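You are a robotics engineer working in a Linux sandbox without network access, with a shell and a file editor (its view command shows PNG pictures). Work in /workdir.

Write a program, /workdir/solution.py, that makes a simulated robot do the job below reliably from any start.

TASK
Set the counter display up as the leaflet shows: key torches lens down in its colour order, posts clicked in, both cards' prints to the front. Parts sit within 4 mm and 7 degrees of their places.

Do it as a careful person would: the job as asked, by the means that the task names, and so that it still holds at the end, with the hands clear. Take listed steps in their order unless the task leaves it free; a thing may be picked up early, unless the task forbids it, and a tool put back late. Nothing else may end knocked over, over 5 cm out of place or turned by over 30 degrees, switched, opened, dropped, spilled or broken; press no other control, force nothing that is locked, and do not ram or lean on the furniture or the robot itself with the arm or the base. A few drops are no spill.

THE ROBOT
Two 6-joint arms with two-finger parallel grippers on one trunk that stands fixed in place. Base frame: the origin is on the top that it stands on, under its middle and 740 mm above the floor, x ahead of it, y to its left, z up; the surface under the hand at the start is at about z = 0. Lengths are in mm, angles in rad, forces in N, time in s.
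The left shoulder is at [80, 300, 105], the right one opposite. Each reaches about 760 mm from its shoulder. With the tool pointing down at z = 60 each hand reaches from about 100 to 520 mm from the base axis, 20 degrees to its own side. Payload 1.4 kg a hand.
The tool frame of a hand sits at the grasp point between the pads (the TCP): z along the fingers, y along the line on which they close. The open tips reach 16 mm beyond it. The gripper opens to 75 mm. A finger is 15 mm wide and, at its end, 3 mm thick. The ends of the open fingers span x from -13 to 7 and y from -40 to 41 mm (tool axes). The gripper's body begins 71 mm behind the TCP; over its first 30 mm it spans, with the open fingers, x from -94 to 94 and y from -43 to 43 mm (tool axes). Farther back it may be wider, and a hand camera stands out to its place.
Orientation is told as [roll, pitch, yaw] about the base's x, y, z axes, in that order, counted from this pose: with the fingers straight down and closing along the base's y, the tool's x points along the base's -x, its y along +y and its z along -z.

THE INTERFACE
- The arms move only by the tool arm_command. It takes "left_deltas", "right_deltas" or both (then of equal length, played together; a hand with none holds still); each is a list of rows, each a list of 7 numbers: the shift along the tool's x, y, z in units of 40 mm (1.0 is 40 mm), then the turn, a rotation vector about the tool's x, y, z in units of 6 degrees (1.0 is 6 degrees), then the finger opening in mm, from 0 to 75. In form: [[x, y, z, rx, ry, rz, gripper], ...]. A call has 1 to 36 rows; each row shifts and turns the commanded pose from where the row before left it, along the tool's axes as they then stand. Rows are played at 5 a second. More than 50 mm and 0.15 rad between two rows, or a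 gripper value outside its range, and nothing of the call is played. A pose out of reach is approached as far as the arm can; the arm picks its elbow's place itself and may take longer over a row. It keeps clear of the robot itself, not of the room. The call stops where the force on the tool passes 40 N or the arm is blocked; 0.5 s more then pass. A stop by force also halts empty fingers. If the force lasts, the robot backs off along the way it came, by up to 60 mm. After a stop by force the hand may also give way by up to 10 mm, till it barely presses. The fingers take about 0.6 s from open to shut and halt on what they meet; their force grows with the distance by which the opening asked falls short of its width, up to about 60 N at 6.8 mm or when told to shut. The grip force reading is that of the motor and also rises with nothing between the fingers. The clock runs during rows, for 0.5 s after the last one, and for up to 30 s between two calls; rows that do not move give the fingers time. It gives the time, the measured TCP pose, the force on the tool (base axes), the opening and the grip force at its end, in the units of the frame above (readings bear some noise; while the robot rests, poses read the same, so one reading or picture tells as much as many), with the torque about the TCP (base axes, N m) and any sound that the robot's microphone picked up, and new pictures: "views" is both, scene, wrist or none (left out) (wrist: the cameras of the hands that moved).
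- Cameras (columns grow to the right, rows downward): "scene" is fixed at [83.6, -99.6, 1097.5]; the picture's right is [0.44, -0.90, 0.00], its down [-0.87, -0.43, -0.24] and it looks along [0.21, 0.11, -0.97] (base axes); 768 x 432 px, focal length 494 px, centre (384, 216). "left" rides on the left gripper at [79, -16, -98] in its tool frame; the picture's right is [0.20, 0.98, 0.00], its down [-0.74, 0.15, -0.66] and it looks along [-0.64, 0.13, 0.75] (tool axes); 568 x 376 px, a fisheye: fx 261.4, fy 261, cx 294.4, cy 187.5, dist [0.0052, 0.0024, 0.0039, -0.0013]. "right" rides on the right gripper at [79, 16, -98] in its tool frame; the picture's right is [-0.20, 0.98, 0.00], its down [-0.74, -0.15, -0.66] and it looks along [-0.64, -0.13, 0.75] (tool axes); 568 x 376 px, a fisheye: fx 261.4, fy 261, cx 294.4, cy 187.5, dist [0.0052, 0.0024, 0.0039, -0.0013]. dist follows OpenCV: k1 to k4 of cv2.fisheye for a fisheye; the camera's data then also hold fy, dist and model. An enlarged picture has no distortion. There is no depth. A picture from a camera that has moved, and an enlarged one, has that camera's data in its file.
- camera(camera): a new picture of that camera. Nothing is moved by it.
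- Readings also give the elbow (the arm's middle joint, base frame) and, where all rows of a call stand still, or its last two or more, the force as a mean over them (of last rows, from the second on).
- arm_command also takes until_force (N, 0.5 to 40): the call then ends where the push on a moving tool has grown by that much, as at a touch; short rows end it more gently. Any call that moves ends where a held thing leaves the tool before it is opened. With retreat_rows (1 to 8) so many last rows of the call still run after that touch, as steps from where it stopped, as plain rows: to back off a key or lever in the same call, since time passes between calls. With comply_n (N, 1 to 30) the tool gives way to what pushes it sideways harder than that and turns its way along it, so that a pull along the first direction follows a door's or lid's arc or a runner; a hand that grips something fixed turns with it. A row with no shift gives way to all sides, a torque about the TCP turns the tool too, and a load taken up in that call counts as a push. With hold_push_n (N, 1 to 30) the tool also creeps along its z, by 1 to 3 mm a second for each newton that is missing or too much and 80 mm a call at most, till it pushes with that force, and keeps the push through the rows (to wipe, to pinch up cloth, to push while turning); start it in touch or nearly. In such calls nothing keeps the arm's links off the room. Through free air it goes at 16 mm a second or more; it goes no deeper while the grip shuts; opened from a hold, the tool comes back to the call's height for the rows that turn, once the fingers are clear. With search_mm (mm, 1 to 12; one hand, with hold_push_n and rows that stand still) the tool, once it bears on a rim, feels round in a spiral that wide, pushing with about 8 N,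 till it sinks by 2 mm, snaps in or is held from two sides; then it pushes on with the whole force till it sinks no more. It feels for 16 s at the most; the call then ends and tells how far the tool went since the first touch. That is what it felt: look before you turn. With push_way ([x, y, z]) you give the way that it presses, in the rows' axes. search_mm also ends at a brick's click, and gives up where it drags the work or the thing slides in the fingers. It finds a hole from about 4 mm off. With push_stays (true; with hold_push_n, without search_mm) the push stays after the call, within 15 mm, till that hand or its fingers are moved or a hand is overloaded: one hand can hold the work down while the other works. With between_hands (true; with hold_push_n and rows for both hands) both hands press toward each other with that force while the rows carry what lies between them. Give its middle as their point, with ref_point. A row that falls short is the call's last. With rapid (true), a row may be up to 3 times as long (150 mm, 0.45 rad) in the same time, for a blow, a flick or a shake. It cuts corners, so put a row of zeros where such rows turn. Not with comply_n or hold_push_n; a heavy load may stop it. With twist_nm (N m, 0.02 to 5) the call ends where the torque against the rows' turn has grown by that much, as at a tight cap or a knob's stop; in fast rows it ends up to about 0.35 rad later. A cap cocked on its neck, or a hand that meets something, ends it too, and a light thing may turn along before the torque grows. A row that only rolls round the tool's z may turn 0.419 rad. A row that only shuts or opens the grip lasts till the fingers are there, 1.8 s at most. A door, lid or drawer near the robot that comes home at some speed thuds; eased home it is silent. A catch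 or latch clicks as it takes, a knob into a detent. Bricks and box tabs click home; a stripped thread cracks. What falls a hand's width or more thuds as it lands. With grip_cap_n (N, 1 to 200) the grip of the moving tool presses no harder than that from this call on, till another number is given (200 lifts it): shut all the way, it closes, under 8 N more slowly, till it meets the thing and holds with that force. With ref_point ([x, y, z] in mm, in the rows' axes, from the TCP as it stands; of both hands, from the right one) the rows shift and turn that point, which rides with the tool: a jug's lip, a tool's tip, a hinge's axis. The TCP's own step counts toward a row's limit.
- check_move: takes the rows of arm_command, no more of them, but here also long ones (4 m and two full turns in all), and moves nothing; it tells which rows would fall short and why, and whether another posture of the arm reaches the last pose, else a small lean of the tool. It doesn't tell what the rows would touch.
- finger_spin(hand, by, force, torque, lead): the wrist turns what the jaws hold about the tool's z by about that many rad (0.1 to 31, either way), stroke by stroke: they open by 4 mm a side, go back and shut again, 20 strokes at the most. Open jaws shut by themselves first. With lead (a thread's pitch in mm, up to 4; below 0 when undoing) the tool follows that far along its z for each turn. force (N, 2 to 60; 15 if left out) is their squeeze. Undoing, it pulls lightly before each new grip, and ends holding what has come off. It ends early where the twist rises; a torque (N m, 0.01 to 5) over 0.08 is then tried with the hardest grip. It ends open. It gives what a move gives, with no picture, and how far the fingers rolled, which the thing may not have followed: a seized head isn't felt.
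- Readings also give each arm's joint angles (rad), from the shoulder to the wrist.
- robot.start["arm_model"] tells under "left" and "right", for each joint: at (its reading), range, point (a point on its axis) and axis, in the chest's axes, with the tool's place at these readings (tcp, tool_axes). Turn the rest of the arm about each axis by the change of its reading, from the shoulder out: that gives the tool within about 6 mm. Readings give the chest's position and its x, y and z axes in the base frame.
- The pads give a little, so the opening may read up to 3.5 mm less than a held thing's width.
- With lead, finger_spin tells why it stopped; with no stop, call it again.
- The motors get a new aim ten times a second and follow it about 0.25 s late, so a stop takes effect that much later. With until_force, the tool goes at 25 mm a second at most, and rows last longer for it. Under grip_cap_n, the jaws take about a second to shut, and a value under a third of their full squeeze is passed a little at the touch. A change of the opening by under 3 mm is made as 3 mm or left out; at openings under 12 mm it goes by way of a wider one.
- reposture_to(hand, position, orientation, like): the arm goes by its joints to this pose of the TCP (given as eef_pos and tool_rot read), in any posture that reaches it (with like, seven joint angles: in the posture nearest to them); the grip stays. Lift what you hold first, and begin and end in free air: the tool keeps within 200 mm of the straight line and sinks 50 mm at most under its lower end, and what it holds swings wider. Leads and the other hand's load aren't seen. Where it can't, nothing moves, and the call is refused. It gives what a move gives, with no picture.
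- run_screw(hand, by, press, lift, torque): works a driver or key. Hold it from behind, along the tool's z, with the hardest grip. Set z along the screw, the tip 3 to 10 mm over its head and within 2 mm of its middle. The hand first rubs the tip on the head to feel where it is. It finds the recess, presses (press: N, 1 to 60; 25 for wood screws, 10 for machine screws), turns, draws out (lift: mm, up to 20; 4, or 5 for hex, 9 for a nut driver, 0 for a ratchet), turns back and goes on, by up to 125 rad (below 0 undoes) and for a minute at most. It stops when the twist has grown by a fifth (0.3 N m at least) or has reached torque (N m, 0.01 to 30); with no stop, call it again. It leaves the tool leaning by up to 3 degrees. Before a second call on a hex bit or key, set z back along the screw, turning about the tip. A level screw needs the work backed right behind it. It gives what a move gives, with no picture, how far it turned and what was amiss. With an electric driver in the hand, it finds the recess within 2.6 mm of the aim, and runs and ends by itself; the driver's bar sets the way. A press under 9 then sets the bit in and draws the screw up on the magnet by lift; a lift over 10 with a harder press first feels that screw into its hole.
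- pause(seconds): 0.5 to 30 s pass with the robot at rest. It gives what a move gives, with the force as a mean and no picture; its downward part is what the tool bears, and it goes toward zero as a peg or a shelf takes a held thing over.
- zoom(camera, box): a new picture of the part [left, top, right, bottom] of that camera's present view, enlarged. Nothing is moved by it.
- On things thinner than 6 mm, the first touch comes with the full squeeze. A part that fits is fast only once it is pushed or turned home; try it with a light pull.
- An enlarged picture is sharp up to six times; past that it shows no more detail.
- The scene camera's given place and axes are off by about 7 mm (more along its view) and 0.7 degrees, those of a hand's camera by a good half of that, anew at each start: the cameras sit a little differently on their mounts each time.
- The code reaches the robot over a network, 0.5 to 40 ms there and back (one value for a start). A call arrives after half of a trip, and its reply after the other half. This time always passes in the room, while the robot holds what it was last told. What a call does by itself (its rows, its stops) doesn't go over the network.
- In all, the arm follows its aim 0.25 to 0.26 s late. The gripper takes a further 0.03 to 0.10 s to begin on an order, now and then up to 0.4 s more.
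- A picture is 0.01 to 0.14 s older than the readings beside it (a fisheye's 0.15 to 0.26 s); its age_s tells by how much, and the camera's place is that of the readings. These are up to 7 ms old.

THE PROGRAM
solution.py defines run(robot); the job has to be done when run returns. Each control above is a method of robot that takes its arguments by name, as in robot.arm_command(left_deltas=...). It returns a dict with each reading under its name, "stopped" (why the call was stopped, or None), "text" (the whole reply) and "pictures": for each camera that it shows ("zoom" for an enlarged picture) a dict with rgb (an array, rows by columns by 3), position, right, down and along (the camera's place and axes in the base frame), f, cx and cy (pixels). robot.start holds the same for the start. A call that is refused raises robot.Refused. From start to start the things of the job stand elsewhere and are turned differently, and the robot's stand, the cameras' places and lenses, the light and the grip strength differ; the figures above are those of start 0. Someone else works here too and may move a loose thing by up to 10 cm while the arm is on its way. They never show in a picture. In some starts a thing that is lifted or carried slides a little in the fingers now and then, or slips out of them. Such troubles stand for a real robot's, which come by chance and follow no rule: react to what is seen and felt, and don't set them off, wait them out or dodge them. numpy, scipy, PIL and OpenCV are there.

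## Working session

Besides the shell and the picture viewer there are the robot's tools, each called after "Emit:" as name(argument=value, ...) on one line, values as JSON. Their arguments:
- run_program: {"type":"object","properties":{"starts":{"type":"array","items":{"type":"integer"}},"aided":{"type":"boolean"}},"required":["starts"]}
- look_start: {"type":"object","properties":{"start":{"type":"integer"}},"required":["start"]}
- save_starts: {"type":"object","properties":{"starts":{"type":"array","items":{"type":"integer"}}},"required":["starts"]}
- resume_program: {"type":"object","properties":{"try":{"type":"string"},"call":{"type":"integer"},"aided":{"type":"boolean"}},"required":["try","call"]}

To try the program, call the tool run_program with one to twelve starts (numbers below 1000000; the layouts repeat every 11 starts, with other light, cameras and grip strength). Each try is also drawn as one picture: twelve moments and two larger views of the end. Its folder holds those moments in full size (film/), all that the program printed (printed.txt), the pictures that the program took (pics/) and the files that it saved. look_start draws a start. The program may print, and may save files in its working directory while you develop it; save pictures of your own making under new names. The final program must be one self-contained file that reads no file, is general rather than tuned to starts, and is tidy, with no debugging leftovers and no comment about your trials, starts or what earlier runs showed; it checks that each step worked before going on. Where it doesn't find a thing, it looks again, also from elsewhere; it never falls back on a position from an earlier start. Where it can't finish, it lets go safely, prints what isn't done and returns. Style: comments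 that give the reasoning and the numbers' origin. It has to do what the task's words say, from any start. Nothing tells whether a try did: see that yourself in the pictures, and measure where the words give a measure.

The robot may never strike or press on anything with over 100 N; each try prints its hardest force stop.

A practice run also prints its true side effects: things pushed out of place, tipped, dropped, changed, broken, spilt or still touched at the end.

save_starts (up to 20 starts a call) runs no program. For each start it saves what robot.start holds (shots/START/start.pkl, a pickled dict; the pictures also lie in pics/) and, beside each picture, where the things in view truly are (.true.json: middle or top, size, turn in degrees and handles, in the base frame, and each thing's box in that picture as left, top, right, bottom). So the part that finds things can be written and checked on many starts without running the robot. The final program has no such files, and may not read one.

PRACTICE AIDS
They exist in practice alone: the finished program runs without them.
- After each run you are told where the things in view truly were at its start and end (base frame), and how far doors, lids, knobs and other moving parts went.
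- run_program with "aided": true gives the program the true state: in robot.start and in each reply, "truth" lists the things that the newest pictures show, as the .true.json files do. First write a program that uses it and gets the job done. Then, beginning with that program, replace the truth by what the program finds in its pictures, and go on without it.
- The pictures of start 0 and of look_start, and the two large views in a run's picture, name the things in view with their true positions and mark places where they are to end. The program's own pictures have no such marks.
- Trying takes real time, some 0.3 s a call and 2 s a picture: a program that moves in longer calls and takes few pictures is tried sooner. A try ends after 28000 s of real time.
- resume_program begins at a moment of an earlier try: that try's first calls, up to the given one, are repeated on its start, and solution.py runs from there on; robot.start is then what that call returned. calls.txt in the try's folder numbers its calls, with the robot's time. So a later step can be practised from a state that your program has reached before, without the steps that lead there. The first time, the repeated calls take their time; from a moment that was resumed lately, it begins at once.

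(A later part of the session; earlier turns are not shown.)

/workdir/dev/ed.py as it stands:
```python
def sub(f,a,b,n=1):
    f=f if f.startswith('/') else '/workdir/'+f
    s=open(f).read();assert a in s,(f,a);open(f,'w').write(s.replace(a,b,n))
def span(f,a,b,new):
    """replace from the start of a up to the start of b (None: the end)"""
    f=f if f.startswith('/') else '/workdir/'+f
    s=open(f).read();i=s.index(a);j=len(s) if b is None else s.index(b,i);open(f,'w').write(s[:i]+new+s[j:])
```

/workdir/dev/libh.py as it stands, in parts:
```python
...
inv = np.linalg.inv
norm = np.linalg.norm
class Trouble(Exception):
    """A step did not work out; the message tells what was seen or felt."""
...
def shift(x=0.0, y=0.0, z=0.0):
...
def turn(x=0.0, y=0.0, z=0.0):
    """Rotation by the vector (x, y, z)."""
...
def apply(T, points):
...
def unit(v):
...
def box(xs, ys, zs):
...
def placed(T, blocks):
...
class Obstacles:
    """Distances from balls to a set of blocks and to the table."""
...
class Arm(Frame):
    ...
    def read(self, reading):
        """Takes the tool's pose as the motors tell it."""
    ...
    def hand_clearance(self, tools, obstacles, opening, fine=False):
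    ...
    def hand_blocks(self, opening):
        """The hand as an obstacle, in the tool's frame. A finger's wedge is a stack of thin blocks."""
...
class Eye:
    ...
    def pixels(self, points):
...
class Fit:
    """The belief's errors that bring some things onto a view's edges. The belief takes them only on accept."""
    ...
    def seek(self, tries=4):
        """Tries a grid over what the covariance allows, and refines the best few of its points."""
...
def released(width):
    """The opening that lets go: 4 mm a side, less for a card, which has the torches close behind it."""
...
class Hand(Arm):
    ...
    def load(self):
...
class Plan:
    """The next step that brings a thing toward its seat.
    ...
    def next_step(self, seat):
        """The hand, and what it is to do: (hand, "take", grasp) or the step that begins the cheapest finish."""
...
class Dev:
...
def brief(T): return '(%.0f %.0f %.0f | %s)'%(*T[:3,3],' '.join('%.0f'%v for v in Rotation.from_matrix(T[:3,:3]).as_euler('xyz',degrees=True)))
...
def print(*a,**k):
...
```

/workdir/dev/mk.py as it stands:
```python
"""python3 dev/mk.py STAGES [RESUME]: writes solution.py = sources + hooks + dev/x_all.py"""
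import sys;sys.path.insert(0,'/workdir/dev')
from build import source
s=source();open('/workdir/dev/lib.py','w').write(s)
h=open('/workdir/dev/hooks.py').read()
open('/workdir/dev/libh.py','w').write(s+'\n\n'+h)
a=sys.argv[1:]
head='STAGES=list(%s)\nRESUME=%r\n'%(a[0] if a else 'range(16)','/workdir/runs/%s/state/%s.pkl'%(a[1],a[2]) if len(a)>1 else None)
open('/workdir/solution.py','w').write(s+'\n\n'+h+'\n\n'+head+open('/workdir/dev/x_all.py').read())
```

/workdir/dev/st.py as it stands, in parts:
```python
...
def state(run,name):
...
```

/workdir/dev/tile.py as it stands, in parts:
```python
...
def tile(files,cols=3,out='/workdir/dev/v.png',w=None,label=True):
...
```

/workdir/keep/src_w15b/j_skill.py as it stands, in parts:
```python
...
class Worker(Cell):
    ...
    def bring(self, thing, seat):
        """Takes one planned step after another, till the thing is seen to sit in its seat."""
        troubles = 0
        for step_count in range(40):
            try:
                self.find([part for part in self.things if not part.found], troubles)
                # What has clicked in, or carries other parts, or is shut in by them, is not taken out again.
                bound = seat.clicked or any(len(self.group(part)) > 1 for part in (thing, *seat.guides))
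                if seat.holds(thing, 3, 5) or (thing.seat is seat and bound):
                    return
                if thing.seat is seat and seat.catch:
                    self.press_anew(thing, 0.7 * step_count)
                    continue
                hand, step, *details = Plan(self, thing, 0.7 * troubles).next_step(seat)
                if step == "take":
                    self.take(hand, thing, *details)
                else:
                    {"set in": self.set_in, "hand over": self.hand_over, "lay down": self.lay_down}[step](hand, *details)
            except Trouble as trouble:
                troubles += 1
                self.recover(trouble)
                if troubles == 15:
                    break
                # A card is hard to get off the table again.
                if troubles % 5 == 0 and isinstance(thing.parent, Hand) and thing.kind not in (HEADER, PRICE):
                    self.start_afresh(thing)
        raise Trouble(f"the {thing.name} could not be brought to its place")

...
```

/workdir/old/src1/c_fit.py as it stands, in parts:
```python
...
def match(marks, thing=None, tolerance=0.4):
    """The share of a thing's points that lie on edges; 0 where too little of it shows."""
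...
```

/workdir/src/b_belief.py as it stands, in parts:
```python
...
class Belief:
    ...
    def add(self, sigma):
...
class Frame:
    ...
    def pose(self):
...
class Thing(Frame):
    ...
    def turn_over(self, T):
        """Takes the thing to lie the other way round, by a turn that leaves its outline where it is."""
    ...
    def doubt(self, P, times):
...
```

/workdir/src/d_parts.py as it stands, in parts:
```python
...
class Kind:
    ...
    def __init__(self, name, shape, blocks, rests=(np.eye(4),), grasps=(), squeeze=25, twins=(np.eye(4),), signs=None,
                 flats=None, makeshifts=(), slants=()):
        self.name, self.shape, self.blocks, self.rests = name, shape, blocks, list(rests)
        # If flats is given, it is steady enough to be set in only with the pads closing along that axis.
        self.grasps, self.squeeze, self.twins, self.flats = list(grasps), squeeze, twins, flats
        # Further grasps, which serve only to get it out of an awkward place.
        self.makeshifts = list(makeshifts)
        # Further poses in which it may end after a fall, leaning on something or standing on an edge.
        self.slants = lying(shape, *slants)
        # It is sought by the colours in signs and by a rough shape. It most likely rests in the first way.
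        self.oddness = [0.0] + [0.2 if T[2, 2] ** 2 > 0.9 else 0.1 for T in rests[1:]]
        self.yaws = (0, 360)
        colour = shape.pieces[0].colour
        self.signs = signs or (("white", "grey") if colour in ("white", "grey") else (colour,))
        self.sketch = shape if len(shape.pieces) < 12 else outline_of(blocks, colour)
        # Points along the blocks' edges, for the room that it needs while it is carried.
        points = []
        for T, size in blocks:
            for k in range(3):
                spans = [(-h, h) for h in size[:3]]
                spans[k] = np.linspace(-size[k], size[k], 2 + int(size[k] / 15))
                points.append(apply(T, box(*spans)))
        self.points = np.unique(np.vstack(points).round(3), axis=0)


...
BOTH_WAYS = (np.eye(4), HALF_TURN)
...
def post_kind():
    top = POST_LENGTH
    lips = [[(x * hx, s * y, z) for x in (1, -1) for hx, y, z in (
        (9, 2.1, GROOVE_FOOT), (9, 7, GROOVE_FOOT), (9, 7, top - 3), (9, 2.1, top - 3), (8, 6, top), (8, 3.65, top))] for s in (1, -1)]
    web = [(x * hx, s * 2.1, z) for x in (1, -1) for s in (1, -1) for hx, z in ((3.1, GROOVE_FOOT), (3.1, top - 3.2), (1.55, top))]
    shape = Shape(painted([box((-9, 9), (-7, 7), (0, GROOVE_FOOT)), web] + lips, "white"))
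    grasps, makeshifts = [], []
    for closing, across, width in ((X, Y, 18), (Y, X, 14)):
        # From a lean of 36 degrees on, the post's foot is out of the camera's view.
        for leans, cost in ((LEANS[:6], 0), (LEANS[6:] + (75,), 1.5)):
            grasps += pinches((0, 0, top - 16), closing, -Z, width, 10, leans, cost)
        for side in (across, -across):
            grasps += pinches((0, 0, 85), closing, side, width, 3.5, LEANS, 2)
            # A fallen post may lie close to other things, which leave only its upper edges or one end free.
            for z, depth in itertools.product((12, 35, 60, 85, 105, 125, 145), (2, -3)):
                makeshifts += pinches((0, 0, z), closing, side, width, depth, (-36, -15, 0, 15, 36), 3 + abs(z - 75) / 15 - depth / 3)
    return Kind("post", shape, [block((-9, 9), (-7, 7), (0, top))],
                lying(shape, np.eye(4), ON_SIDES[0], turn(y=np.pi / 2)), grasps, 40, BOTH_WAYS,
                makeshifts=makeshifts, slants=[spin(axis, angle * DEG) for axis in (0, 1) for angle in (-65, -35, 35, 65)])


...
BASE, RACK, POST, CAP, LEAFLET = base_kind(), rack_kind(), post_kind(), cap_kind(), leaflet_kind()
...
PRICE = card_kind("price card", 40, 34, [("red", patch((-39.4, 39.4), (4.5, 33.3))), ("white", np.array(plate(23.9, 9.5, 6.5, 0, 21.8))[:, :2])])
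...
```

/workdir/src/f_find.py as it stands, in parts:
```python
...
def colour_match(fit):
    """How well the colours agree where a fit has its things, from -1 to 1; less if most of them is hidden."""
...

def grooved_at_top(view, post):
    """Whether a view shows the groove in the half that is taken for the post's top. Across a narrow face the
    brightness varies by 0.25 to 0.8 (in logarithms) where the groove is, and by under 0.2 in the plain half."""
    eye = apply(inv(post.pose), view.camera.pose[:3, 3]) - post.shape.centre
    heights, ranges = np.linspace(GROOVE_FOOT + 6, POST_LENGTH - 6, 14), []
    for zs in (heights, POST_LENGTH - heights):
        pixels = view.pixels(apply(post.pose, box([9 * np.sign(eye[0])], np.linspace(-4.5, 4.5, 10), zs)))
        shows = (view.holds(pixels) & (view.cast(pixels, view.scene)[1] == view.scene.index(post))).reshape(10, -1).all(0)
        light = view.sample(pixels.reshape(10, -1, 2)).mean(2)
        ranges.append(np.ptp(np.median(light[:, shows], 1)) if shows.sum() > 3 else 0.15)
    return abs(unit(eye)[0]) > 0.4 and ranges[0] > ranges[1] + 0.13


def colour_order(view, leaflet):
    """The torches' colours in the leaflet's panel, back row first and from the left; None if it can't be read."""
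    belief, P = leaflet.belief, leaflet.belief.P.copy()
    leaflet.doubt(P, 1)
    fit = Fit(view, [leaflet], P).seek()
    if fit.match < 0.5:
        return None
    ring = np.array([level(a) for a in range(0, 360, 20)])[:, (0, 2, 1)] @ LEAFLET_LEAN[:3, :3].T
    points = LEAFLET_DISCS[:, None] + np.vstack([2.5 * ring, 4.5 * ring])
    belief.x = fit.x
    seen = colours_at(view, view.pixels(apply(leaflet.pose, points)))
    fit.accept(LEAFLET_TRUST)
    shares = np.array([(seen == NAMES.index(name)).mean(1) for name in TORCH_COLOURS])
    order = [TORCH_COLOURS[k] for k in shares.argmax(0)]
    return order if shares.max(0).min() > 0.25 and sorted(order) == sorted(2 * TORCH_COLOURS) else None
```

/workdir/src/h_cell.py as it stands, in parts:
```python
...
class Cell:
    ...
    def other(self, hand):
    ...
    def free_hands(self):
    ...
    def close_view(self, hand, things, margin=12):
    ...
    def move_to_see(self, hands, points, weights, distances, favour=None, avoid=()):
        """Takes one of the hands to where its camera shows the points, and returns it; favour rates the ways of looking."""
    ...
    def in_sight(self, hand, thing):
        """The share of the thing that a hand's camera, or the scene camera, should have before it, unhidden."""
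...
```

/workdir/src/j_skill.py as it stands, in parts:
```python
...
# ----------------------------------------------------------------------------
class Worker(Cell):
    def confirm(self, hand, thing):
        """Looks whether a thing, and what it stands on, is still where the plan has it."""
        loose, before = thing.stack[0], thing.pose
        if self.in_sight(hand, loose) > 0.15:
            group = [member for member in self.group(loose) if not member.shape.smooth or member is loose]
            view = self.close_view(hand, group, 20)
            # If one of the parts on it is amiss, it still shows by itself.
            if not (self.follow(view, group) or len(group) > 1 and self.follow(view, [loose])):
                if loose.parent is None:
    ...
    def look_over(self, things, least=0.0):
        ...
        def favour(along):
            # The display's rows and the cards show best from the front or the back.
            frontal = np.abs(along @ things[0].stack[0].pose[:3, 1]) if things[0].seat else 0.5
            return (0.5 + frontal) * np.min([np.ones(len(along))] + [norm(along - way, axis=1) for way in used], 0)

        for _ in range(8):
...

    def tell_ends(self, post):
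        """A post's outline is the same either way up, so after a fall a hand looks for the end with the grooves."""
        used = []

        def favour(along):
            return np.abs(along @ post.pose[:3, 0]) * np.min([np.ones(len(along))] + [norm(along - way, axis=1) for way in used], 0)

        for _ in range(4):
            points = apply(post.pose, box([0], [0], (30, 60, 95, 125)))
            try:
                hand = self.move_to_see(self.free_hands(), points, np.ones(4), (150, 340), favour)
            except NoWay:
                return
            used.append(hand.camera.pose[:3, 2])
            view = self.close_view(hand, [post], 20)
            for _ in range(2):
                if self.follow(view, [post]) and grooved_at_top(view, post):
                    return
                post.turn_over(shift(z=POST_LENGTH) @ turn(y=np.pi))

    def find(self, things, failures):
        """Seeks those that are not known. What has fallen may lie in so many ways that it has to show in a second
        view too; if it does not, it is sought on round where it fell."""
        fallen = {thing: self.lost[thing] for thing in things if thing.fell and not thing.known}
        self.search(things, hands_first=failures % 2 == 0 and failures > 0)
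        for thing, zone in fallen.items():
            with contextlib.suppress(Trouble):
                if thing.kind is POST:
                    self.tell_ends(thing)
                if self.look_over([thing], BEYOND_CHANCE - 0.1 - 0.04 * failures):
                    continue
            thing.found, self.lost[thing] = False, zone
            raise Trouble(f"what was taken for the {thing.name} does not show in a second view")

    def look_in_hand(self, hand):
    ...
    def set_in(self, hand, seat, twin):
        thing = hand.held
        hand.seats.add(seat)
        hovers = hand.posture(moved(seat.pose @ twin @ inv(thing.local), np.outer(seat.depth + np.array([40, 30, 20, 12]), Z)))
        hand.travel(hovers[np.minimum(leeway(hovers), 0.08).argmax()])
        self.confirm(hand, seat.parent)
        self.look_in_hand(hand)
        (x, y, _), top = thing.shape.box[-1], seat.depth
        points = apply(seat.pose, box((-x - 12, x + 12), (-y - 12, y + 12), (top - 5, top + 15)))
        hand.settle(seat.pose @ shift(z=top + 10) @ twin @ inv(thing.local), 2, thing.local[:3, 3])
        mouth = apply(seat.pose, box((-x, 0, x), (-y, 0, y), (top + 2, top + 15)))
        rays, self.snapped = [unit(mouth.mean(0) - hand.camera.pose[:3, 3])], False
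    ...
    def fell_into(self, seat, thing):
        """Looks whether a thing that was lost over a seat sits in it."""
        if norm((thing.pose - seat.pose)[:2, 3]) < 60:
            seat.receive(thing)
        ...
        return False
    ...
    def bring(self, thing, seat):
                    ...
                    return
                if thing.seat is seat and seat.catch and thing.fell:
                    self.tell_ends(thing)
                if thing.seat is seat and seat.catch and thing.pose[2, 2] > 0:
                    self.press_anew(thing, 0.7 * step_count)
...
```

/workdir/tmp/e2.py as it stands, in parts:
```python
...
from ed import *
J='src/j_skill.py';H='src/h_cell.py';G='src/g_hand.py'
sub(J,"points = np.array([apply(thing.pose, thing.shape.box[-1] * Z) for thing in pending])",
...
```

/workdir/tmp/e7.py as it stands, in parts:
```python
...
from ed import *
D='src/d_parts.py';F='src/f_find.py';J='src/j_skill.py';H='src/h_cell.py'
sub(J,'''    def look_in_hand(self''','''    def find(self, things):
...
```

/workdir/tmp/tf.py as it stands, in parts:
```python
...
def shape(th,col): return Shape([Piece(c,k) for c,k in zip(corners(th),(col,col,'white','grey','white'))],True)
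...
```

```bash
cd /workdir; python3 tmp/sv.py 041_start22 170 171 173 174; cp dev/v.png tmp/a.png; python3 tmp/sv.py 041_start27 150 151 ; cp dev/v.png tmp/b.png;  python3 tmp/sv.py 041_start32 312 313 317 318; cp dev/v.png tmp/c.png; python3 tmp/sv.py 041_start26 423 424 426 427; cp dev/v.png tmp/d.png; python3 - <<'E'
import cv2,numpy as np
ims=[cv2.imread('/workdir/tmp/%s.png'%k) for k in 'abcd']
print([i.shape for i in ims])
E
cat tmp/sv.py; sed -n 192,245p src/d_parts.py
```

```text
[(1040, 1560, 3), (520, 1560, 3), (1040, 1560, 3), (1040, 1560, 3)]
import sys,pickle,cv2,numpy as np
sys.path.insert(0,'/workdir/dev')
from tile import tile
run=sys.argv[1];ims=[]
for k in sys.argv[2:]:
    d=pickle.load(open('/workdir/runs/%s/snap/%03d.pkl'%(run,int(k)),'rb'))
    im=cv2.imdecode(d['png'],1)[:,:,::-1].copy();cv2.putText(im,k+d['cam'],(5,40),0,1.2,(0,0,255),2);ims.append(im)
tile(ims,3,w=520)
def card_kind(name, hx, height, prints):
    """A card with the patches of its print, (colour, corners), on the side toward -y."""
    face = [(s * x, z) for s in (1, -1) for x, z in ((hx - 2.5, 0), (hx, 4), (hx, height))]
    pieces = [Piece([(x, y, z) for x, z in face for y in (-1.5, 1.5)], "white")]
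    pieces += [Piece([(x, y, z) for x, z in corners for y in (-1.52 - 0.01 * k, -1.4)], colour)
               for k, (colour, corners) in enumerate(prints)]
    shape = Shape(pieces)
    depth = height / 10
    grasps = pinches((0, 0, height - depth), Y, -Z, 3, depth, range(-60, 61, 10), room=7)
    for x in (-0.45 * hx, 0.45 * hx):  # off the middle it is less steady, but two hands can hold it at once
        grasps += pinches((x, 0, height - depth), Y, -Z, 3, depth, range(-60, 61, 15), 4, room=7)
    # A fallen card is taken by its faces wherever it stands free, or else gently by its long edges.
    makeshifts = [grasp for side in (X, -X) for grasp in pinches(height / 2 * Z - (hx - 5) * side, Y, side, 3, 5, LEANS, 4, room=7)]
    for x in hx * np.linspace(-0.8, 0.8, 5):
        for z, side in ((4, Z), (height - 4, -Z)):
            makeshifts += pinches((x, 0, z), Y, side, 3, 4, range(-60, 61, 20), 4 + abs(x) / 15, room=7)
        # The second of these ends over the card; from there the fingers go down as far as they can.
        for side, (depth, cost) in itertools.product((Y, -Y), ((4, 6), (-5, 10))):
            makeshifts += pinches((x, 0, height / 2), Z, side, height, depth, (-30, -15, 0, 15, 30), cost + abs(x) / 15, room=6)
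    return Kind(name, shape, [block((-hx, hx), (-1.5, 1.5), (0, height))], lying(shape, *ON_SIDES), grasps, 20,
                signs=["white", "grey"] + [colour for colour, _ in prints], flats=Y, makeshifts=makeshifts,
                slants=[turn(x=angle * DEG) for angle in range(0, 360, 30) if angle % 180 != 90])


def cap_kind():
    shape = Shape([Piece([(a * x, b * y, z) for a in (1, -1) for b in (1, -1)
                          for x, y, z in ((12, 10, 0), (12, 10, 13), (8, 6, 16))], "navy")])
    grasps = []
    for closing, across, width in ((X, Y, 24), (Y, X, 20)):
        grasps += pinches((0, 0, 8), closing, -Z, width, 4, range(-45, 226, 15))
        for side in (4, -4):  # for a cap that lies close to something
            grasps += pinches(8 * Z + side * across, closing, -Z, width, 4, (-36, -24, -12, 12), 3)
    # At the end of its reach the hand may be able to lean only about a diagonal.
    corners = [grasp for x in (12, -12) for grasp in pinches((0, 0, 8), unit(np.array([x, 10, 0])), -Z, 30, 4, LEANS, 5)]
    rests = lying(shape, np.eye(4), ON_SIDES[0], turn(y=np.pi / 2), turn(x=np.pi))
    return Kind("cap", shape, [block((-12, 12), (-10, 10), (0, 16))], rests, grasps, 20, BOTH_WAYS, makeshifts=corners)


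def rack_kind():
    """The holder in which the posts and cards stand at first; its origin is under the price card."""
    solids, blocks = [plate(124, 44, 3, RACK_TOP, 26)], [block((-124, 124), (-18, 70), (0, RACK_TOP))]
    grasps = []
    for x, y, hx, hy, top in ((-100, 0, 9.8, 7.8, 26), (100, 0, 9.8, 7.8, 26), (0, 0, 40.8, 2.1, 16), (0, 52, 97.2, 2.1, 20)):
        solids += collar(x, y, hx, hy, wall(3.2, RACK_TOP, top, 1.2))
        blocks.append(block((x - hx - 3.2, x + hx + 3.2), (y - hy - 3.2, y + hy + 3.2), (0, top)))
        if x:
            grasps += pinches((x, 0, 18), X, -Z, 26, 6, LEANS) + pinches((x, 0, 18), Y, -Z, 22, 6, LEANS)
    return Kind("rack", Shape(painted(solids, "grey")), blocks, grasps=grasps, squeeze=60, signs=("white", "grey", "blue", "yellow"))


def patch(xs, zs):
    return list(itertools.product(xs, zs))
```

```bash
cd /workdir; cat > tmp/mv.py <<'E'
import sys,pickle,cv2,numpy as np
sys.path.insert(0,'/workdir/dev')
from tile import tile
ims=[]
for a in sys.argv[1:]:
    run,k=a.split(':');r,s=run.split('_')
    d=pickle.load(open('/workdir/runs/%s_start%s/snap/%03d.pkl'%(r,s,int(k)),'rb'))
    im=cv2.imdecode(d['png'],1)[:,:,::-1].copy();cv2.putText(im,a+d['cam'],(5,40),0,1.2,(0,0,255),2);ims.append(im)
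tile(ims,4,w=400)
E
python3 tmp/mv.py 041_22:171 041_22:173 041_27:150 041_27:151 041_32:313 041_32:318 041_26:423 041_26:427; grep -n "c6[23][0-9] " runs/041_start32/log.txt | cut -c1-170 | head -40
```

```text
676:[312 c623 1847s]   rec scene price card [ 399. -500.    2.] True match 0.97 colour 0.90 (382 -503 10 | -82 -13 -69)
677:[314 c625 1849s] > look_over
678:[315 c627 1852s]   fit right price card match 0.98 surprise 1 n 332 moved 1.9/0.2
679:[315 c627 1855s] PLAN price card right take cost 36.3 at (383 -504 10 | -82 -13 -69) (-3 -20 17 | 90 0 165)
680:[315 c627 1855s] > take right price card
681:[315 c627 1855s] > grip right price card
682:[316 c629 1858s]   fit right price card match 0.98 surprise 0 n 326 moved 0.7/0.1
683:[316 c630 1859s]     glide right (389 -490 56 | 171 27 108) miss [-1.4 -0.8  1. ] 0.4 F [0.2, 0.2, 1.4] open 46.0
684:[316 c631 1859s]     glide right (389 -490 56 | 171 27 108) miss [0.4 0.9 1.7] 0.5 F [-3.1, 1.6, -0.7] open 46.0
685:[317 c632 1860s]   fit right price card match 0.98 surprise 0 n 303 moved 0.2/0.1
686:[317 c633 1861s]     glide right (393 -492 31 | 171 27 108) miss [0.2 0.1 0. ] 0.3 F [-0.6, -0.5, 1.1] open 46.0
687:[317 c634 1862s]     glide right (395 -493 21 | 171 27 108) miss [ 0.  -0.3  0.5] 0.4 F [-1.2, 1.0, 0.1] open 46.0
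688:[317 c636 1865s]     glide right (396 -494 52 | 171 27 108) miss [-0.  1. -3.] 0.7 F [-2.0, 0.6, -3.6] open 33.4
689:[318 c637 1866s]   fit right price card match 0.94 surprise 1 n 282 moved 0.8/0.3
690:[318 c637 1866s] STATE 637
691:[318 c637 1867s] SAY no grasp brings the price card to its place; trying again
692:[318 c637 1867s] SAY no grasp brings the price card to its place; trying again
693:[318 c637 1868s] SAY no grasp brings the price card to its place; trying again
694:[318 c637 1868s] SAY no grasp brings the price card to its place; trying again
695:[318 c637 1869s] SAY no grasp brings the price card to its place; trying again
696:[318 c637 1869s] SAY no grasp brings the price card to its place; trying again
697:[318 c637 1870s] SAY no grasp brings the price card to its place; trying again
698:[318 c637 1870s] SAY no grasp brings the price card to its place; trying again
699:[318 c637 1871s] SAY no grasp brings the price card to its place; trying again
700:[318 c637 1872s] SAY no grasp brings the price card to its place; trying again
701:[318 c637 1873s] SAY no grasp brings the price card to its place; trying again
702:[318 c637 1873s] SAY no grasp brings the price card to its place; trying again
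703:[318 c637 1874s] SAY no grasp brings the price card to its place; trying again
704:[318 c637 1875s] SAY no grasp brings the price card to its place; trying again
705:[318 c637 1875s] leaflet True (524 -3 0 | -0 -0 -94) 
706:[318 c637 1875s] rack True (406 -560 0 | -0 0 -99) 
707:[318 c637 1875s] base True (370 -298 -0 | -0 -0 -20) vs truth [-3.1 -1.9 -0. ] yaw -0.7 tilt 0
708:[318 c637 1875s] tall step True (377 -278 10 | -0 -0 -20) vs truth [-3.6 -2.4 -0.6] yaw 179.4 tilt 0
709:[318 c637 1875s] low step True (360 -325 10 | -0 -0 -20) vs truth [-3.7 -2.  -0.5] yaw -0.8 tilt 0
710:[318 c637 1875s] red torch True (356 -15 13 | 101 -75 79) vs truth [-2.1 -2.8  0.3]
711:[318 c637 1875s] yellow torch True (368 -115 13 | 101 -75 89) vs truth [-1.8 -3.8  0.3]
712:[318 c637 1875s] green torch True (383 142 13 | 101 -75 100) vs truth [-1.  -3.4  0.3]
713:[318 c637 1875s] purple torch True (414 63 13 | 101 -75 77) vs truth [-2.3 -2.9  0.3]
714:[318 c637 1875s] red torch True (247 105 13 | 101 -75 77) vs truth [-1.6 -3.2  0.3]
715:[318 c637 1875s] yellow torch True (232 -97 13 | 101 -75 69) vs truth [-2.6 -2.8  0.3]
```

View /workdir/dev/v.png

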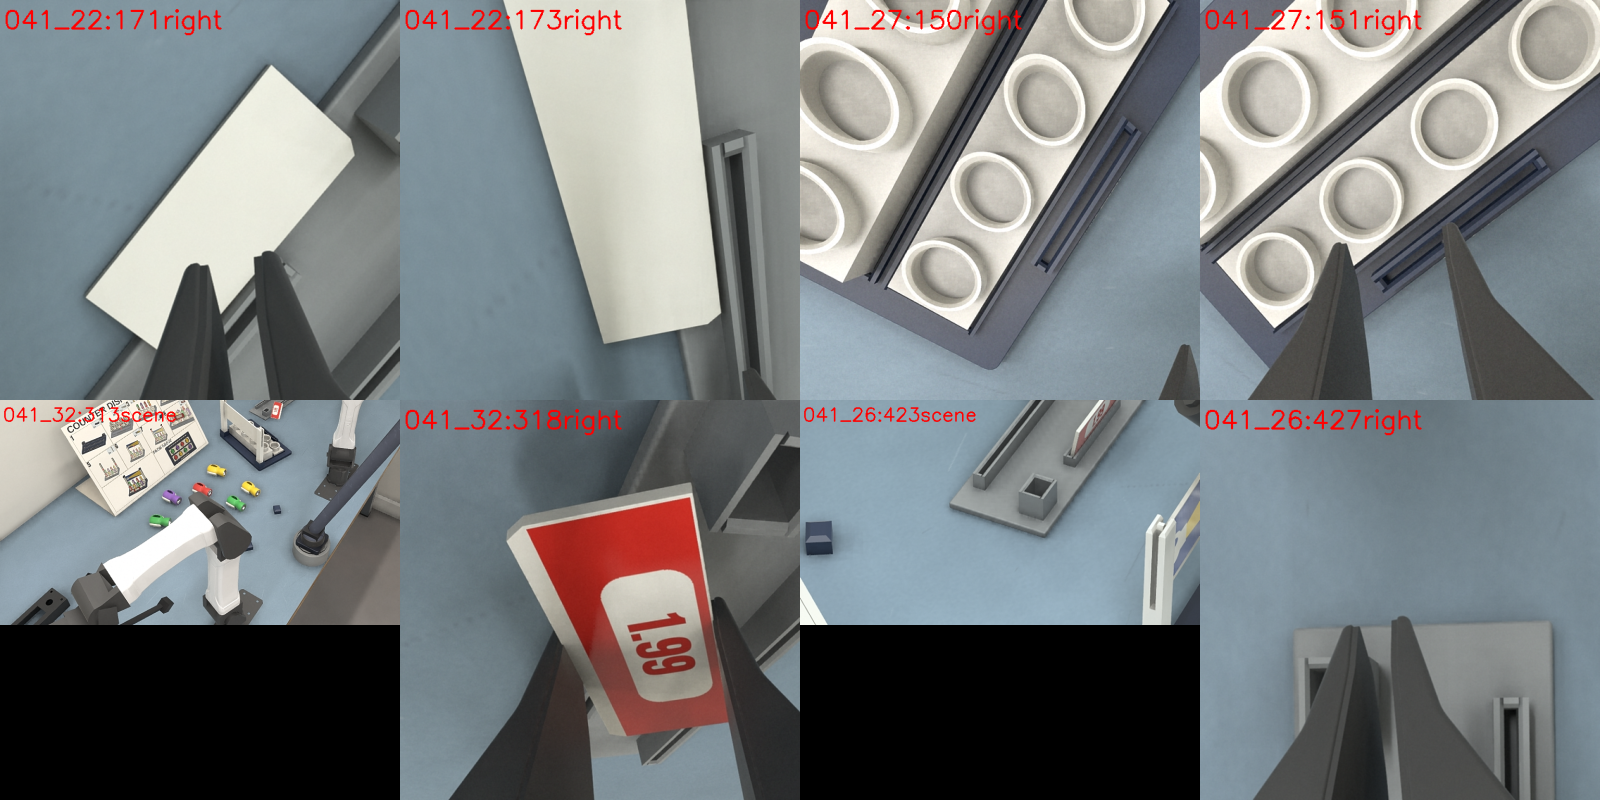

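```bash
cd /workdir; python3 dev/mk.py >/dev/null; sed -n 150,303p src/e_fit.py; cat dev/st.py | head -30
```

```text
        view = self.view
        uv = view.pixels(apply(self.thing.pose, self.points))
        reach = np.clip(reach / self.scale, 2.0, 90)[:, None]
        steps = np.arange(-np.ceil(reach.max()) - 2, np.ceil(reach.max()) + 2.1, 0.5)
        line = uv[:, None] + steps[:, None] * self.across[:, None]
        side = self.across[:, None, ::-1] * [1, -1]
        profile = sum(view.sample(line + s * side) for s in (-1.5, 0, 1.5)) / 3
        rise, steps = profile[:, 4:] - profile[:, :-4], steps[2:-2]
        expected = norm(self.contrast, axis=1, keepdims=True)
        strength = np.where(self.signed[:, None], (rise * unit(self.contrast)[:, None]).sum(2), norm(rise, axis=2))
        strength = np.maximum(strength, 0.5 * self.faint * norm(rise, axis=2))
        # Contrast beyond what is expected earns nothing, so a foreign edge nearby does not win by it.
        score = np.minimum(strength, 0.5 * np.maximum(expected, 0.4)) * np.exp(-(steps / reach) ** 2)
        peak = (strength >= np.roll(strength, 1, 1)) & (strength > np.roll(strength, -1, 1))
        score *= peak & (np.abs(steps) <= reach) & view.holds(line[:, 2:-2], 1)
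        best, i = np.clip(score.argmax(1), 1, len(steps) - 2), np.arange(len(uv))
        a, b, c = strength[i, best - 1], strength[i, best], strength[i, best + 1]
        offset = steps[best] + np.clip(0.25 * (c - a) / np.maximum(2 * b - a - c, 1e-6), -0.3, 0.3)
        self.target = uv + offset[:, None] * self.across
        grain = np.minimum(3 / np.exp(profile[i, best + 2].mean(1)), 0.04)
        self.weight = (score[i, best] > 0) * np.clip((b - grain - 0.08 * (expected * ~self.faint)[:, 0]) / (2 * grain), 0, 1)

    def projection(self):
        """The points' pixels, and how those move with a twist of the thing (points x 2 x 6)."""
        C, points = self.view.camera.pose, apply(self.thing.pose, self.points)
        c = apply(inv(C), points)
        xy = c[:, :2] / c[:, 2:]
        g = (C[:3, :2].T - xy[:, :, None] * C[:3, 2]) * self.view.f / c[:, 2:, None]
        return xy * self.view.f + self.view.centre, np.concatenate([g, np.cross(points[:, None], g)], 2)

    def misses(self):
        uv, J = self.projection()
        return ((uv - self.target) * self.across).sum(1), (J * self.across[:, :, None]).sum(1)

    def equations(self, width):
        """The normal equations for the twist; points more than width (mm) off their edge count little."""
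        miss, J = self.misses()
        w = self.weight / (1 + (miss / (0.4 + width / self.scale)) ** 2) ** 2
        # A point is good to half a pixel and 0.25 mm, but neighbours err alike: all count as 25 at the most.
        w *= np.minimum(1, 25 * self.say / len(self)) / (0.25 + (0.25 / self.scale) ** 2)
        return J.T @ (J * w[:, None]), J.T @ (w * miss)

    def agreement(self):
        """For each point: does it lie on an edge of the picture?"""
        return (self.weight > 0.3) & (np.abs(self.misses()[0]) < 0.8 + (0.7 if self.thing.shape.smooth else 0.4) / self.scale)


class Fit:
    """The belief's errors that bring some things onto a view's edges. The belief takes them only on accept."""

    def __init__(self, view, things, covariance):
        self.view, self.things, self.P = view, things, covariance
        self.belief = view.camera.belief
        self.start = self.x = self.belief.x.copy()
        self.marks, self.match, self.surprise = [], 0.0, 0.0

    def mark(self, outline, count):
        self.marks = [m for m in (Marks(self.view, thing, outline, count) for thing in self.things) if len(m) > 5]
        # A part in its seat, beside others of its colour, may show little but its creases.
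        if outline and sum(map(len, self.marks)) < 30:
            return self.mark(False, count)
        if self.marks:
            self.A = np.vstack([m.thing.twists() - self.view.camera.twists() for m in self.marks])
        return bool(self.marks)

    def gathered(self, name):
        return np.concatenate([getattr(m, name) for m in self.marks])

    def update(self, P):
        """The Kalman step from the start, under the covariance P: new errors, new covariance's loss, gain."""
        PA = P @ self.A.T
        S = self.A @ PA
        K = inv(np.eye(len(S)) + self.H @ S)
        return self.start + PA @ (K @ self.pull), (PA, K), self.pull @ S @ K @ self.pull

    def refine(self, x, reaches, count=300):
        """Wide searches use only edges between colours, which cannot be mistaken for a rib beside them."""
        self.belief.x, self.match = x.copy(), 0.0
        for reach in reaches:
            if not self.mark(reach > 1.6, count):
                break
            for widths in ((0.6, 0.3), (0.3, 0.2)):
                for m in self.marks:
                    m.search(reach)
                for width in widths:
                    H, g = zip(*[m.equations(width * reach) for m in self.marks])
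                    self.H = block_diag(*H)
                    self.pull = self.H @ self.A @ (self.belief.x - self.start) - np.concatenate(g)
                    self.belief.x, (_, K), _ = self.update(self.P)
        else:
            hits = np.concatenate([m.agreement() for m in self.marks])
            across, say = self.gathered("across"), self.gathered("say")
            # A long part that has slid along itself still meets its long edges, so the worst direction counts.
            missed = np.linalg.eigvals(inv(across.T @ across + 5 * np.eye(2)) @ across[~hits].T @ across[~hits]).real.max()
            self.match = min(say @ hits / (len(hits) + 6), 1.1 - missed)
            self.surprise = (K @ self.pull) @ self.A @ (self.belief.x - self.start)
        self.x, self.belief.x = self.belief.x, self.start.copy()
        return self.worth

    @property
    def worth(self):
        return self.match - 0.004 * self.surprise

    def seek(self, tries=4):
        """Tries a grid over what the covariance allows, and refines the best few of its points."""
        if not self.mark(True, 120):
            return self
        uv, J = zip(*[m.projection() for m in self.marks])
        uv, scale = np.vstack(uv), self.gathered("scale")
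        root = np.linalg.cholesky(self.P + np.diag(1e-6 * np.diag(self.P) + 1e-14))
        J = np.concatenate([j @ a for j, a in zip(J, np.split(self.A @ root, len(J)))])
        # Only a few mixtures of the errors move the picture much; the grid runs along those.
        _, size, modes = np.linalg.svd((J * scale[:, None, None]).reshape(-1, len(root)), full_matrices=False)
        size, modes = np.maximum(size[:6] / np.sqrt(len(uv)), 1e-6), modes[:6]
        pitch = max(1.5, 1.5 * np.median(scale))
        while np.prod(2 * np.floor(2.6 * size / pitch) + 1) > 20000:
            pitch *= 1.1
        grid = np.array(list(itertools.product(*[np.arange(-(2.6 * s // pitch), 2.6 * s // pitch + 1) * pitch / s for s in size])))
        grid, J = grid[norm(grid, axis=1) < 3], J @ modes.T
        less = max(1.0, 0.4 * pitch / np.median(scale))
        small = cv2.resize(self.view.log, None, fx=1 / less, fy=1 / less, interpolation=cv2.INTER_AREA)
        slope = np.concatenate(np.gradient(cv2.GaussianBlur(small, (0, 0), 1.5), axis=(1, 0)), 2) * 1.5 * np.sqrt(2 * np.pi)
        slope = np.pad(slope, ((1, 1), (1, 1), (0, 0)))
        contrast, across, say, signed = map(self.gathered, ("contrast", "across", "say", "signed"))
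        want = contrast / np.maximum(0.6 * (contrast ** 2).sum(1, keepdims=True), 0.05)
        want = (across[:, :, None] * want[:, None]).reshape(-1, 6).astype(np.float32)
        score = -0.004 * (grid ** 2).sum(1)
        for part in np.array_split(np.arange(len(grid)), 1 + len(grid) // 1000):
            at = ((uv + np.tensordot(grid[part], J, (1, 2)) + 0.5) / less + 1).astype(int)
            seen = slope[at[..., 1].clip(0, len(slope) - 1), at[..., 0].clip(0, slope.shape[1] - 1)]
            met = np.einsum("gpc,pc->gp", seen, want)
            score[part] += np.where(signed, met, np.abs(met)).clip(-0.3, 1) @ say / len(say)
        reaches = [r for r in (2 * pitch, pitch) if r > 2.5] + [2.5, 1.5, 0.8]
        best = (self.refine(self.start, reaches, 150), self.x)
        for _ in range(tries):
            if best[0] > 0.88 or not np.isfinite(score.max()):
                break
            step = grid[score.argmax()]
            score[norm((grid - step) * size, axis=1) < 2.1 * pitch] = -np.inf
            worth = self.refine(self.start + root @ (step @ modes), reaches, 150)
            if worth > best[0]:
                best = (worth, self.x)
        self.refine(best[1], (1.2, 0.7))
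        return self

    def accept(self, trust=1.0):
        """Keeps the result. Things are taken to have stayed put unless the picture speaks against it."""
        belief, self.H, self.pull = self.belief, trust * self.H, trust * self.pull
        stayed = self.update(self.P)[2] - self.update(belief.P)[2] < 16
        P = belief.P if stayed else self.P
        belief.x, (PA, K), _ = self.update(P)
        P = P - PA @ K @ self.H @ PA.T
        belief.P = (P + P.T) / 2
        return stayed
"""load a saved state of a practice run"""
import sys,os;sys.path.insert(0,'/workdir/dev')
import libh as L
from libh import *
from fake import Fake
def state(run,name):
    d='/workdir/runs/%s'%run
    return L.restore(Fake(d+'/start.pkl',L),'%s/state/%s.pkl'%(d,name))
```

```bash
cd /workdir; cat > tmp/t10.py <<'E'
import sys;sys.path.insert(0,'dev')
from snap import *
import glob
Dev.quiet=True
name=sys.argv[1]
for run in sys.argv[2:]:
  for d in sorted(glob.glob('runs/%s*'%run)):
    L=open(d+'/log.txt').read().split('\n');seen=set();print(d);k=0
    for l in L:
        m=re.match(r'\[(\d+) .*fit (left|right) %s match'%name,l)
        if not m or int(m[1]) in seen: continue
        n=int(m[1]);seen.add(n)
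        if k>7: break
        try: c,v=load('%s/snap/%03d.pkl'%(d,n))
        except FileNotFoundError: continue
        ps=[t for t in c.things if t.name==name and t.known]
        if not ps: continue
        p=min(ps,key=lambda t:norm(v.pixels(t.centre)-v.size/2))
        e=unit(apply(inv(p.pose),v.camera.pose[:3,3])-p.shape.centre)
        cos=abs(e[0]) if name=='post' else -e[1]
        if cos<0.4: continue
        k+=1;F=shift(z=p.shape.box[-1,2])@turn(y=np.pi);r=[]
        for _ in range(2):
            P=c.belief.P.copy();p.doubt(P,1)
            for h in c.hands.values(): h.doubt(P,1)
            f=Fit(v,[p],P).seek(4);r.append('%.2f c %.2f'%(f.match,colour_match(f)));p.turn_over(F)
        print('   ',n,m[2][0],'held' if p.parent in c.hands.values() else 'lies' if p.parent is None else 'seat',r,'cos %.2f sight %.2f'%(cos,c.in_sight(c.hands[m[2]],p)))
E
python3 tmp/t10.py post 041_start24 041_start25 041_start28 041_start30 037_start134 2>&1 | cut -c1-100; python3 tmp/t10.py "price card" 041_start23 041_start28 037_start13[234] 2>&1 | cut -c1-100;  python3 tmp/t10.py "header card" 041_start23 037_start13[23] 2>&1 | cut -c1-100
```

```text
runs/041_start24
    105 r seat ['0.89 c -0.02', '0.82 c -0.04'] cos 0.98 sight 0.57
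    106 r held ['0.91 c -0.09', '0.72 c -0.10'] cos 0.99 sight 0.50
    111 r lies ['0.72 c 0.81', '0.71 c 0.73'] cos 0.80 sight 0.71
    116 l held ['0.72 c 0.72', '0.93 c 0.74'] cos 0.85 sight 0.75
    117 l held ['0.78 c 0.90', '0.95 c 0.93'] cos 0.78 sight 0.82
    118 l held ['0.66 c 0.94', '0.94 c 0.95'] cos 0.70 sight 0.64
    120 r held ['0.60 c 0.72', '0.93 c 0.76'] cos 0.62 sight 1.00
    121 l held ['0.67 c 0.71', '0.98 c 0.70'] cos 0.73 sight 0.68
runs/041_start25
    86 r seat ['0.18 c -0.08', '0.21 c -0.11'] cos 0.60 sight 0.68
    88 l seat ['0.10 c -0.08', '0.13 c -0.04'] cos 0.82 sight 0.96
    93 r lies ['0.74 c 0.98', '0.88 c 0.98'] cos 0.75 sight 0.96
    99 l held ['0.78 c 0.90', '0.80 c 0.89'] cos 0.49 sight 1.00
    101 l held ['0.76 c 0.91', '0.95 c 0.91'] cos 0.49 sight 1.00
    103 l seat ['0.00 c 0.00', '0.00 c 0.00'] cos 0.56 sight 0.00
    112 r seat ['0.61 c 0.93', '0.91 c 0.97'] cos 0.65 sight 0.96
    118 r seat ['0.59 c 0.94', '0.89 c 0.95'] cos 0.64 sight 0.96
runs/041_start28
    269 r lies ['0.91 c 0.76', '0.78 c 0.74'] cos 0.77 sight 0.75
    274 l held ['0.93 c 0.27', '0.66 c 0.27'] cos 0.44 sight 0.39
    275 r seat ['0.89 c 0.14', '0.89 c 0.14'] cos 0.95 sight 0.50
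    276 l held ['0.94 c 0.26', '0.62 c 0.25'] cos 0.44 sight 0.43
    277 r seat ['0.82 c 0.13', '0.85 c 0.14'] cos 0.95 sight 0.50
    279 r seat ['0.00 c -0.03', '0.00 c -0.03'] cos 0.94 sight 0.00
    285 l seat ['0.00 c 0.21', '0.00 c 0.20'] cos 0.57 sight 0.71
    287 l seat ['0.04 c -0.65', '0.07 c -0.64'] cos 0.50 sight 0.82
runs/041_start30
    91 r seat ['0.90 c 0.53', '0.61 c 0.46'] cos 0.66 sight 1.00
    92 r held ['0.94 c 0.52', '0.75 c 0.52'] cos 0.69 sight 0.93
    93 r held ['0.93 c 0.44', '0.70 c 0.47'] cos 0.69 sight 0.93
    96 r seat ['0.04 c -0.43', '0.04 c -0.41'] cos 0.55 sight 0.96
    98 r seat ['0.15 c -0.52', '0.17 c -0.51'] cos 0.61 sight 0.79
    224 r lies ['0.61 c 0.67', '0.93 c 0.93'] cos 0.50 sight 1.00
    225 r lies ['0.57 c 0.91', '0.93 c 0.92'] cos 0.41 sight 1.00
    226 r lies ['0.58 c 0.91', '0.92 c 0.91'] cos 0.41 sight 1.00
runs/037_start134
    306 r seat ['0.95 c 0.26', '0.64 c 0.13'] cos 0.70 sight 0.54
runs/041_start23
runs/041_start28
    344 r seat ['0.97 c 0.67', '0.55 c 0.43'] cos 0.76 sight 1.00
    350 l held ['0.89 c 0.88', '0.66 c 0.51'] cos 0.72 sight 0.90
    352 l held ['0.91 c 0.89', '0.58 c 0.54'] cos 0.71 sight 0.90
    354 l seat ['0.88 c 0.77', '0.67 c 0.66'] cos 0.70 sight 0.90
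runs/037_start132
    301 r seat ['0.87 c 0.66', '0.60 c 0.38'] cos 0.88 sight 1.00
runs/037_start133
    314 r seat ['0.92 c 0.71', '0.60 c 0.35'] cos 0.80 sight 0.70
runs/037_start134
runs/041_start23
runs/037_start132
    298 r seat ['0.87 c 0.31', '0.36 c -0.29'] cos 1.00 sight 0.65
runs/037_start133
    311 r seat ['0.90 c 0.36', '0.46 c -0.32'] cos 0.96 sight 0.70
```

```bash
cd /workdir; python3 - <<'E'
import sys;sys.path.insert(0,'dev')
from ed import *
import re
s=open('src/f_find.py').read()
a=s.index('def grooved_at_top');b=s.index('def colour_order')
open('src/f_find.py','w').write(s[:a]+s[b:])
s=open('src/j_skill.py').read()
a=s.index('    def tell_ends');b=s.index('    def find(self')
s=s[:a]+'''    def tell_ends(self, thing):
        """The outline of a post or a card is much the same either way up, so after a fall a hand looks at a side
        that has the groove or the print. Tells whether the thing is the other way round than it was believed."""
        flip, used = shift(z=thing.shape.box[-1, 2]) @ turn(y=np.pi), []

        def favour(along):
            return np.max([-along @ thing.pose[:3, :3] @ front for front in thing.kind.fronts], 0) * novelty(along, used) - 0.2

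        while thing.fell and thing.kind.fronts and len(used) < 3:
            points = apply(thing.pose, thing.shape.centre + 0.7 * (thing.shape.box - thing.shape.centre))
            try:
                hand = self.move_to_see(self.free_hands(), points, np.ones(len(points)), (150, 400), favour)
            except NoWay:
                break
            used.append(hand.camera.pose[:3, 2])
            view, matches = self.close_view(hand, [thing], 20), []
            for _ in range(2):
                P = self.belief.P.copy()
                for frame in (thing, self.left, self.right):
                    frame.doubt(P, 1)
                matches.append(Fit(view, [thing], P).seek().match)
                thing.turn_over(flip)
            # The right way round it meets 0.85 of its edges or more, the wrong way 0.15 to 0.4 fewer.
            if max(matches) > 0.75 and np.ptp(matches) > 0.1:
                if matches[1] > matches[0]:
                    thing.turn_over(flip)
                return matches[1] > matches[0]
        return False

'''+s[b:]
open('src/j_skill.py','w').write(s)
sub('src/j_skill.py','''                if thing.kind is POST:
                    self.tell_ends(thing)
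''','''                self.tell_ends(thing)
''')
sub('src/j_skill.py','''                if thing.seat is seat and seat.catch and thing.fell:
                    self.tell_ends(thing)
''','''                if thing.seat is seat and seat.catch:
                    self.tell_ends(thing)
''')
sub('src/j_skill.py','''            return (0.5 + frontal) * np.min([np.ones(len(along))] + [norm(along - way, axis=1) for way in used], 0)
''','''            return (0.5 + frontal) * novelty(along, used)
''')
sub('src/j_skill.py','''class Worker(Cell):
''','''def novelty(along, used):
    """How much some ways of looking differ from those already used, up to 1."""
    return np.min([np.ones(len(along))] + [norm(along - way, axis=1) for way in used], 0)


class Worker(Cell):
''')
sub('src/j_skill.py','''        self.confirm(hand, seat.parent)
        self.look_in_hand(hand)
''','''        self.confirm(hand, seat.parent)
        self.look_in_hand(hand)
        if self.tell_ends(thing):
            raise Trouble(f"the {thing.name} is upside down in the hand")
''')
sub('src/d_parts.py','''flats=None, makeshifts=(), slants=()):''','''flats=None, makeshifts=(), slants=(), fronts=()):''')
sub('src/d_parts.py','''        # It is sought by the colours in signs''','''        # If its outline is the same upside down, the sides from which one can tell.
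        self.fronts = fronts
        # It is sought by the colours in signs''')
sub('src/d_parts.py','''grasps, 40, BOTH_WAYS,
                makeshifts=makeshifts,''','''grasps, 40, BOTH_WAYS, fronts=(X, -X),
                makeshifts=makeshifts,''')
sub('src/d_parts.py','''flats=Y, makeshifts=makeshifts,
''','''flats=Y, makeshifts=makeshifts, fronts=(-Y,),
''')
sub('src/j_skill.py','''        if norm((thing.pose - seat.pose)[:2, 3]) < 60:''','''        if norm((thing.pose - seat.pose)[:2, 3]) < 120:''')
E
python3 dev/mk.py >/dev/null; cat > tmp/t11.py <<'E'
import sys;sys.path.insert(0,'dev')
from st import *
Dev.quiet=True
c=state('041_start32',637)
t=c.price;seat=c.places[15][0];h=t.parent
print(brief(t.pose),brief(inv(t.local)),h.held_width)
p=Plan(c,t)
try: print(p.next_step(seat)[:2],p.cost)
except NoWay as e: print(e)
for hand in p.costs: print(hand.side,np.isfinite(p.costs[hand]).sum(),np.isfinite(p.finish[hand]).sum(),len(p.tools))
o=c.other(h)
for g in range(len(p.tools)-1):
    ob=Obstacles(placed(p.tools[g],o.hand_blocks(p.openings[g])),-np.inf)
    gap=h.hand_clearance(p.tools[-1:],ob,released(p.widths[-1:]),True)[0]
    if gap>0: print(g,brief(p.tools[g]),'gap %.1f'%gap,p.finish[o][g],p.costs[o][g])
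M=PRICE.makeshifts;n=0
for g in M:
    ob=Obstacles(placed(g[0],o.hand_blocks(g[2])),-np.inf)
    gap=h.hand_clearance(p.tools[-1:],ob,released(p.widths[-1:]),True)[0]
    if gap>3 and g[1]<10: n+=1
print('makeshifts that fit',n,len(M))
E
python3 tmp/t11.py
```

```text
(383 -504 37 | -82 -12 -69) (-2 -11 17 | 90 -0 165) 33.4
no grasp brings the price card to its place
left 62 3 63
right 63 27 63
33 (-27 0 39 | 180 45 180) gap 0.8 inf 4.73469387755102
34 (-29 0 37 | 180 60 180) gap 1.1 inf 5.653061224489797
35 (-29 0 37 | 180 -60 0) gap 4.1 inf 13.0
36 (-27 0 40 | 180 -45 0) gap 4.7 inf 9.76
37 (-24 0 42 | 180 -30 0) gap 4.6 inf 7.24
38 (-21 0 43 | 180 -15 0) gap 3.6 inf 5.4399999999999995
39 (-18 0 43 | 180 0 0) gap 1.9 inf 4.36
44 (29 0 37 | 180 -60 180) gap 1.4 7.9388820151743005 13.0
45 (27 0 40 | 180 -45 180) gap 1.1 8.088799294282543 9.76
46 (24 0 42 | 180 -30 180) gap 0.1 inf 7.24
makeshifts that fit 72 376
```

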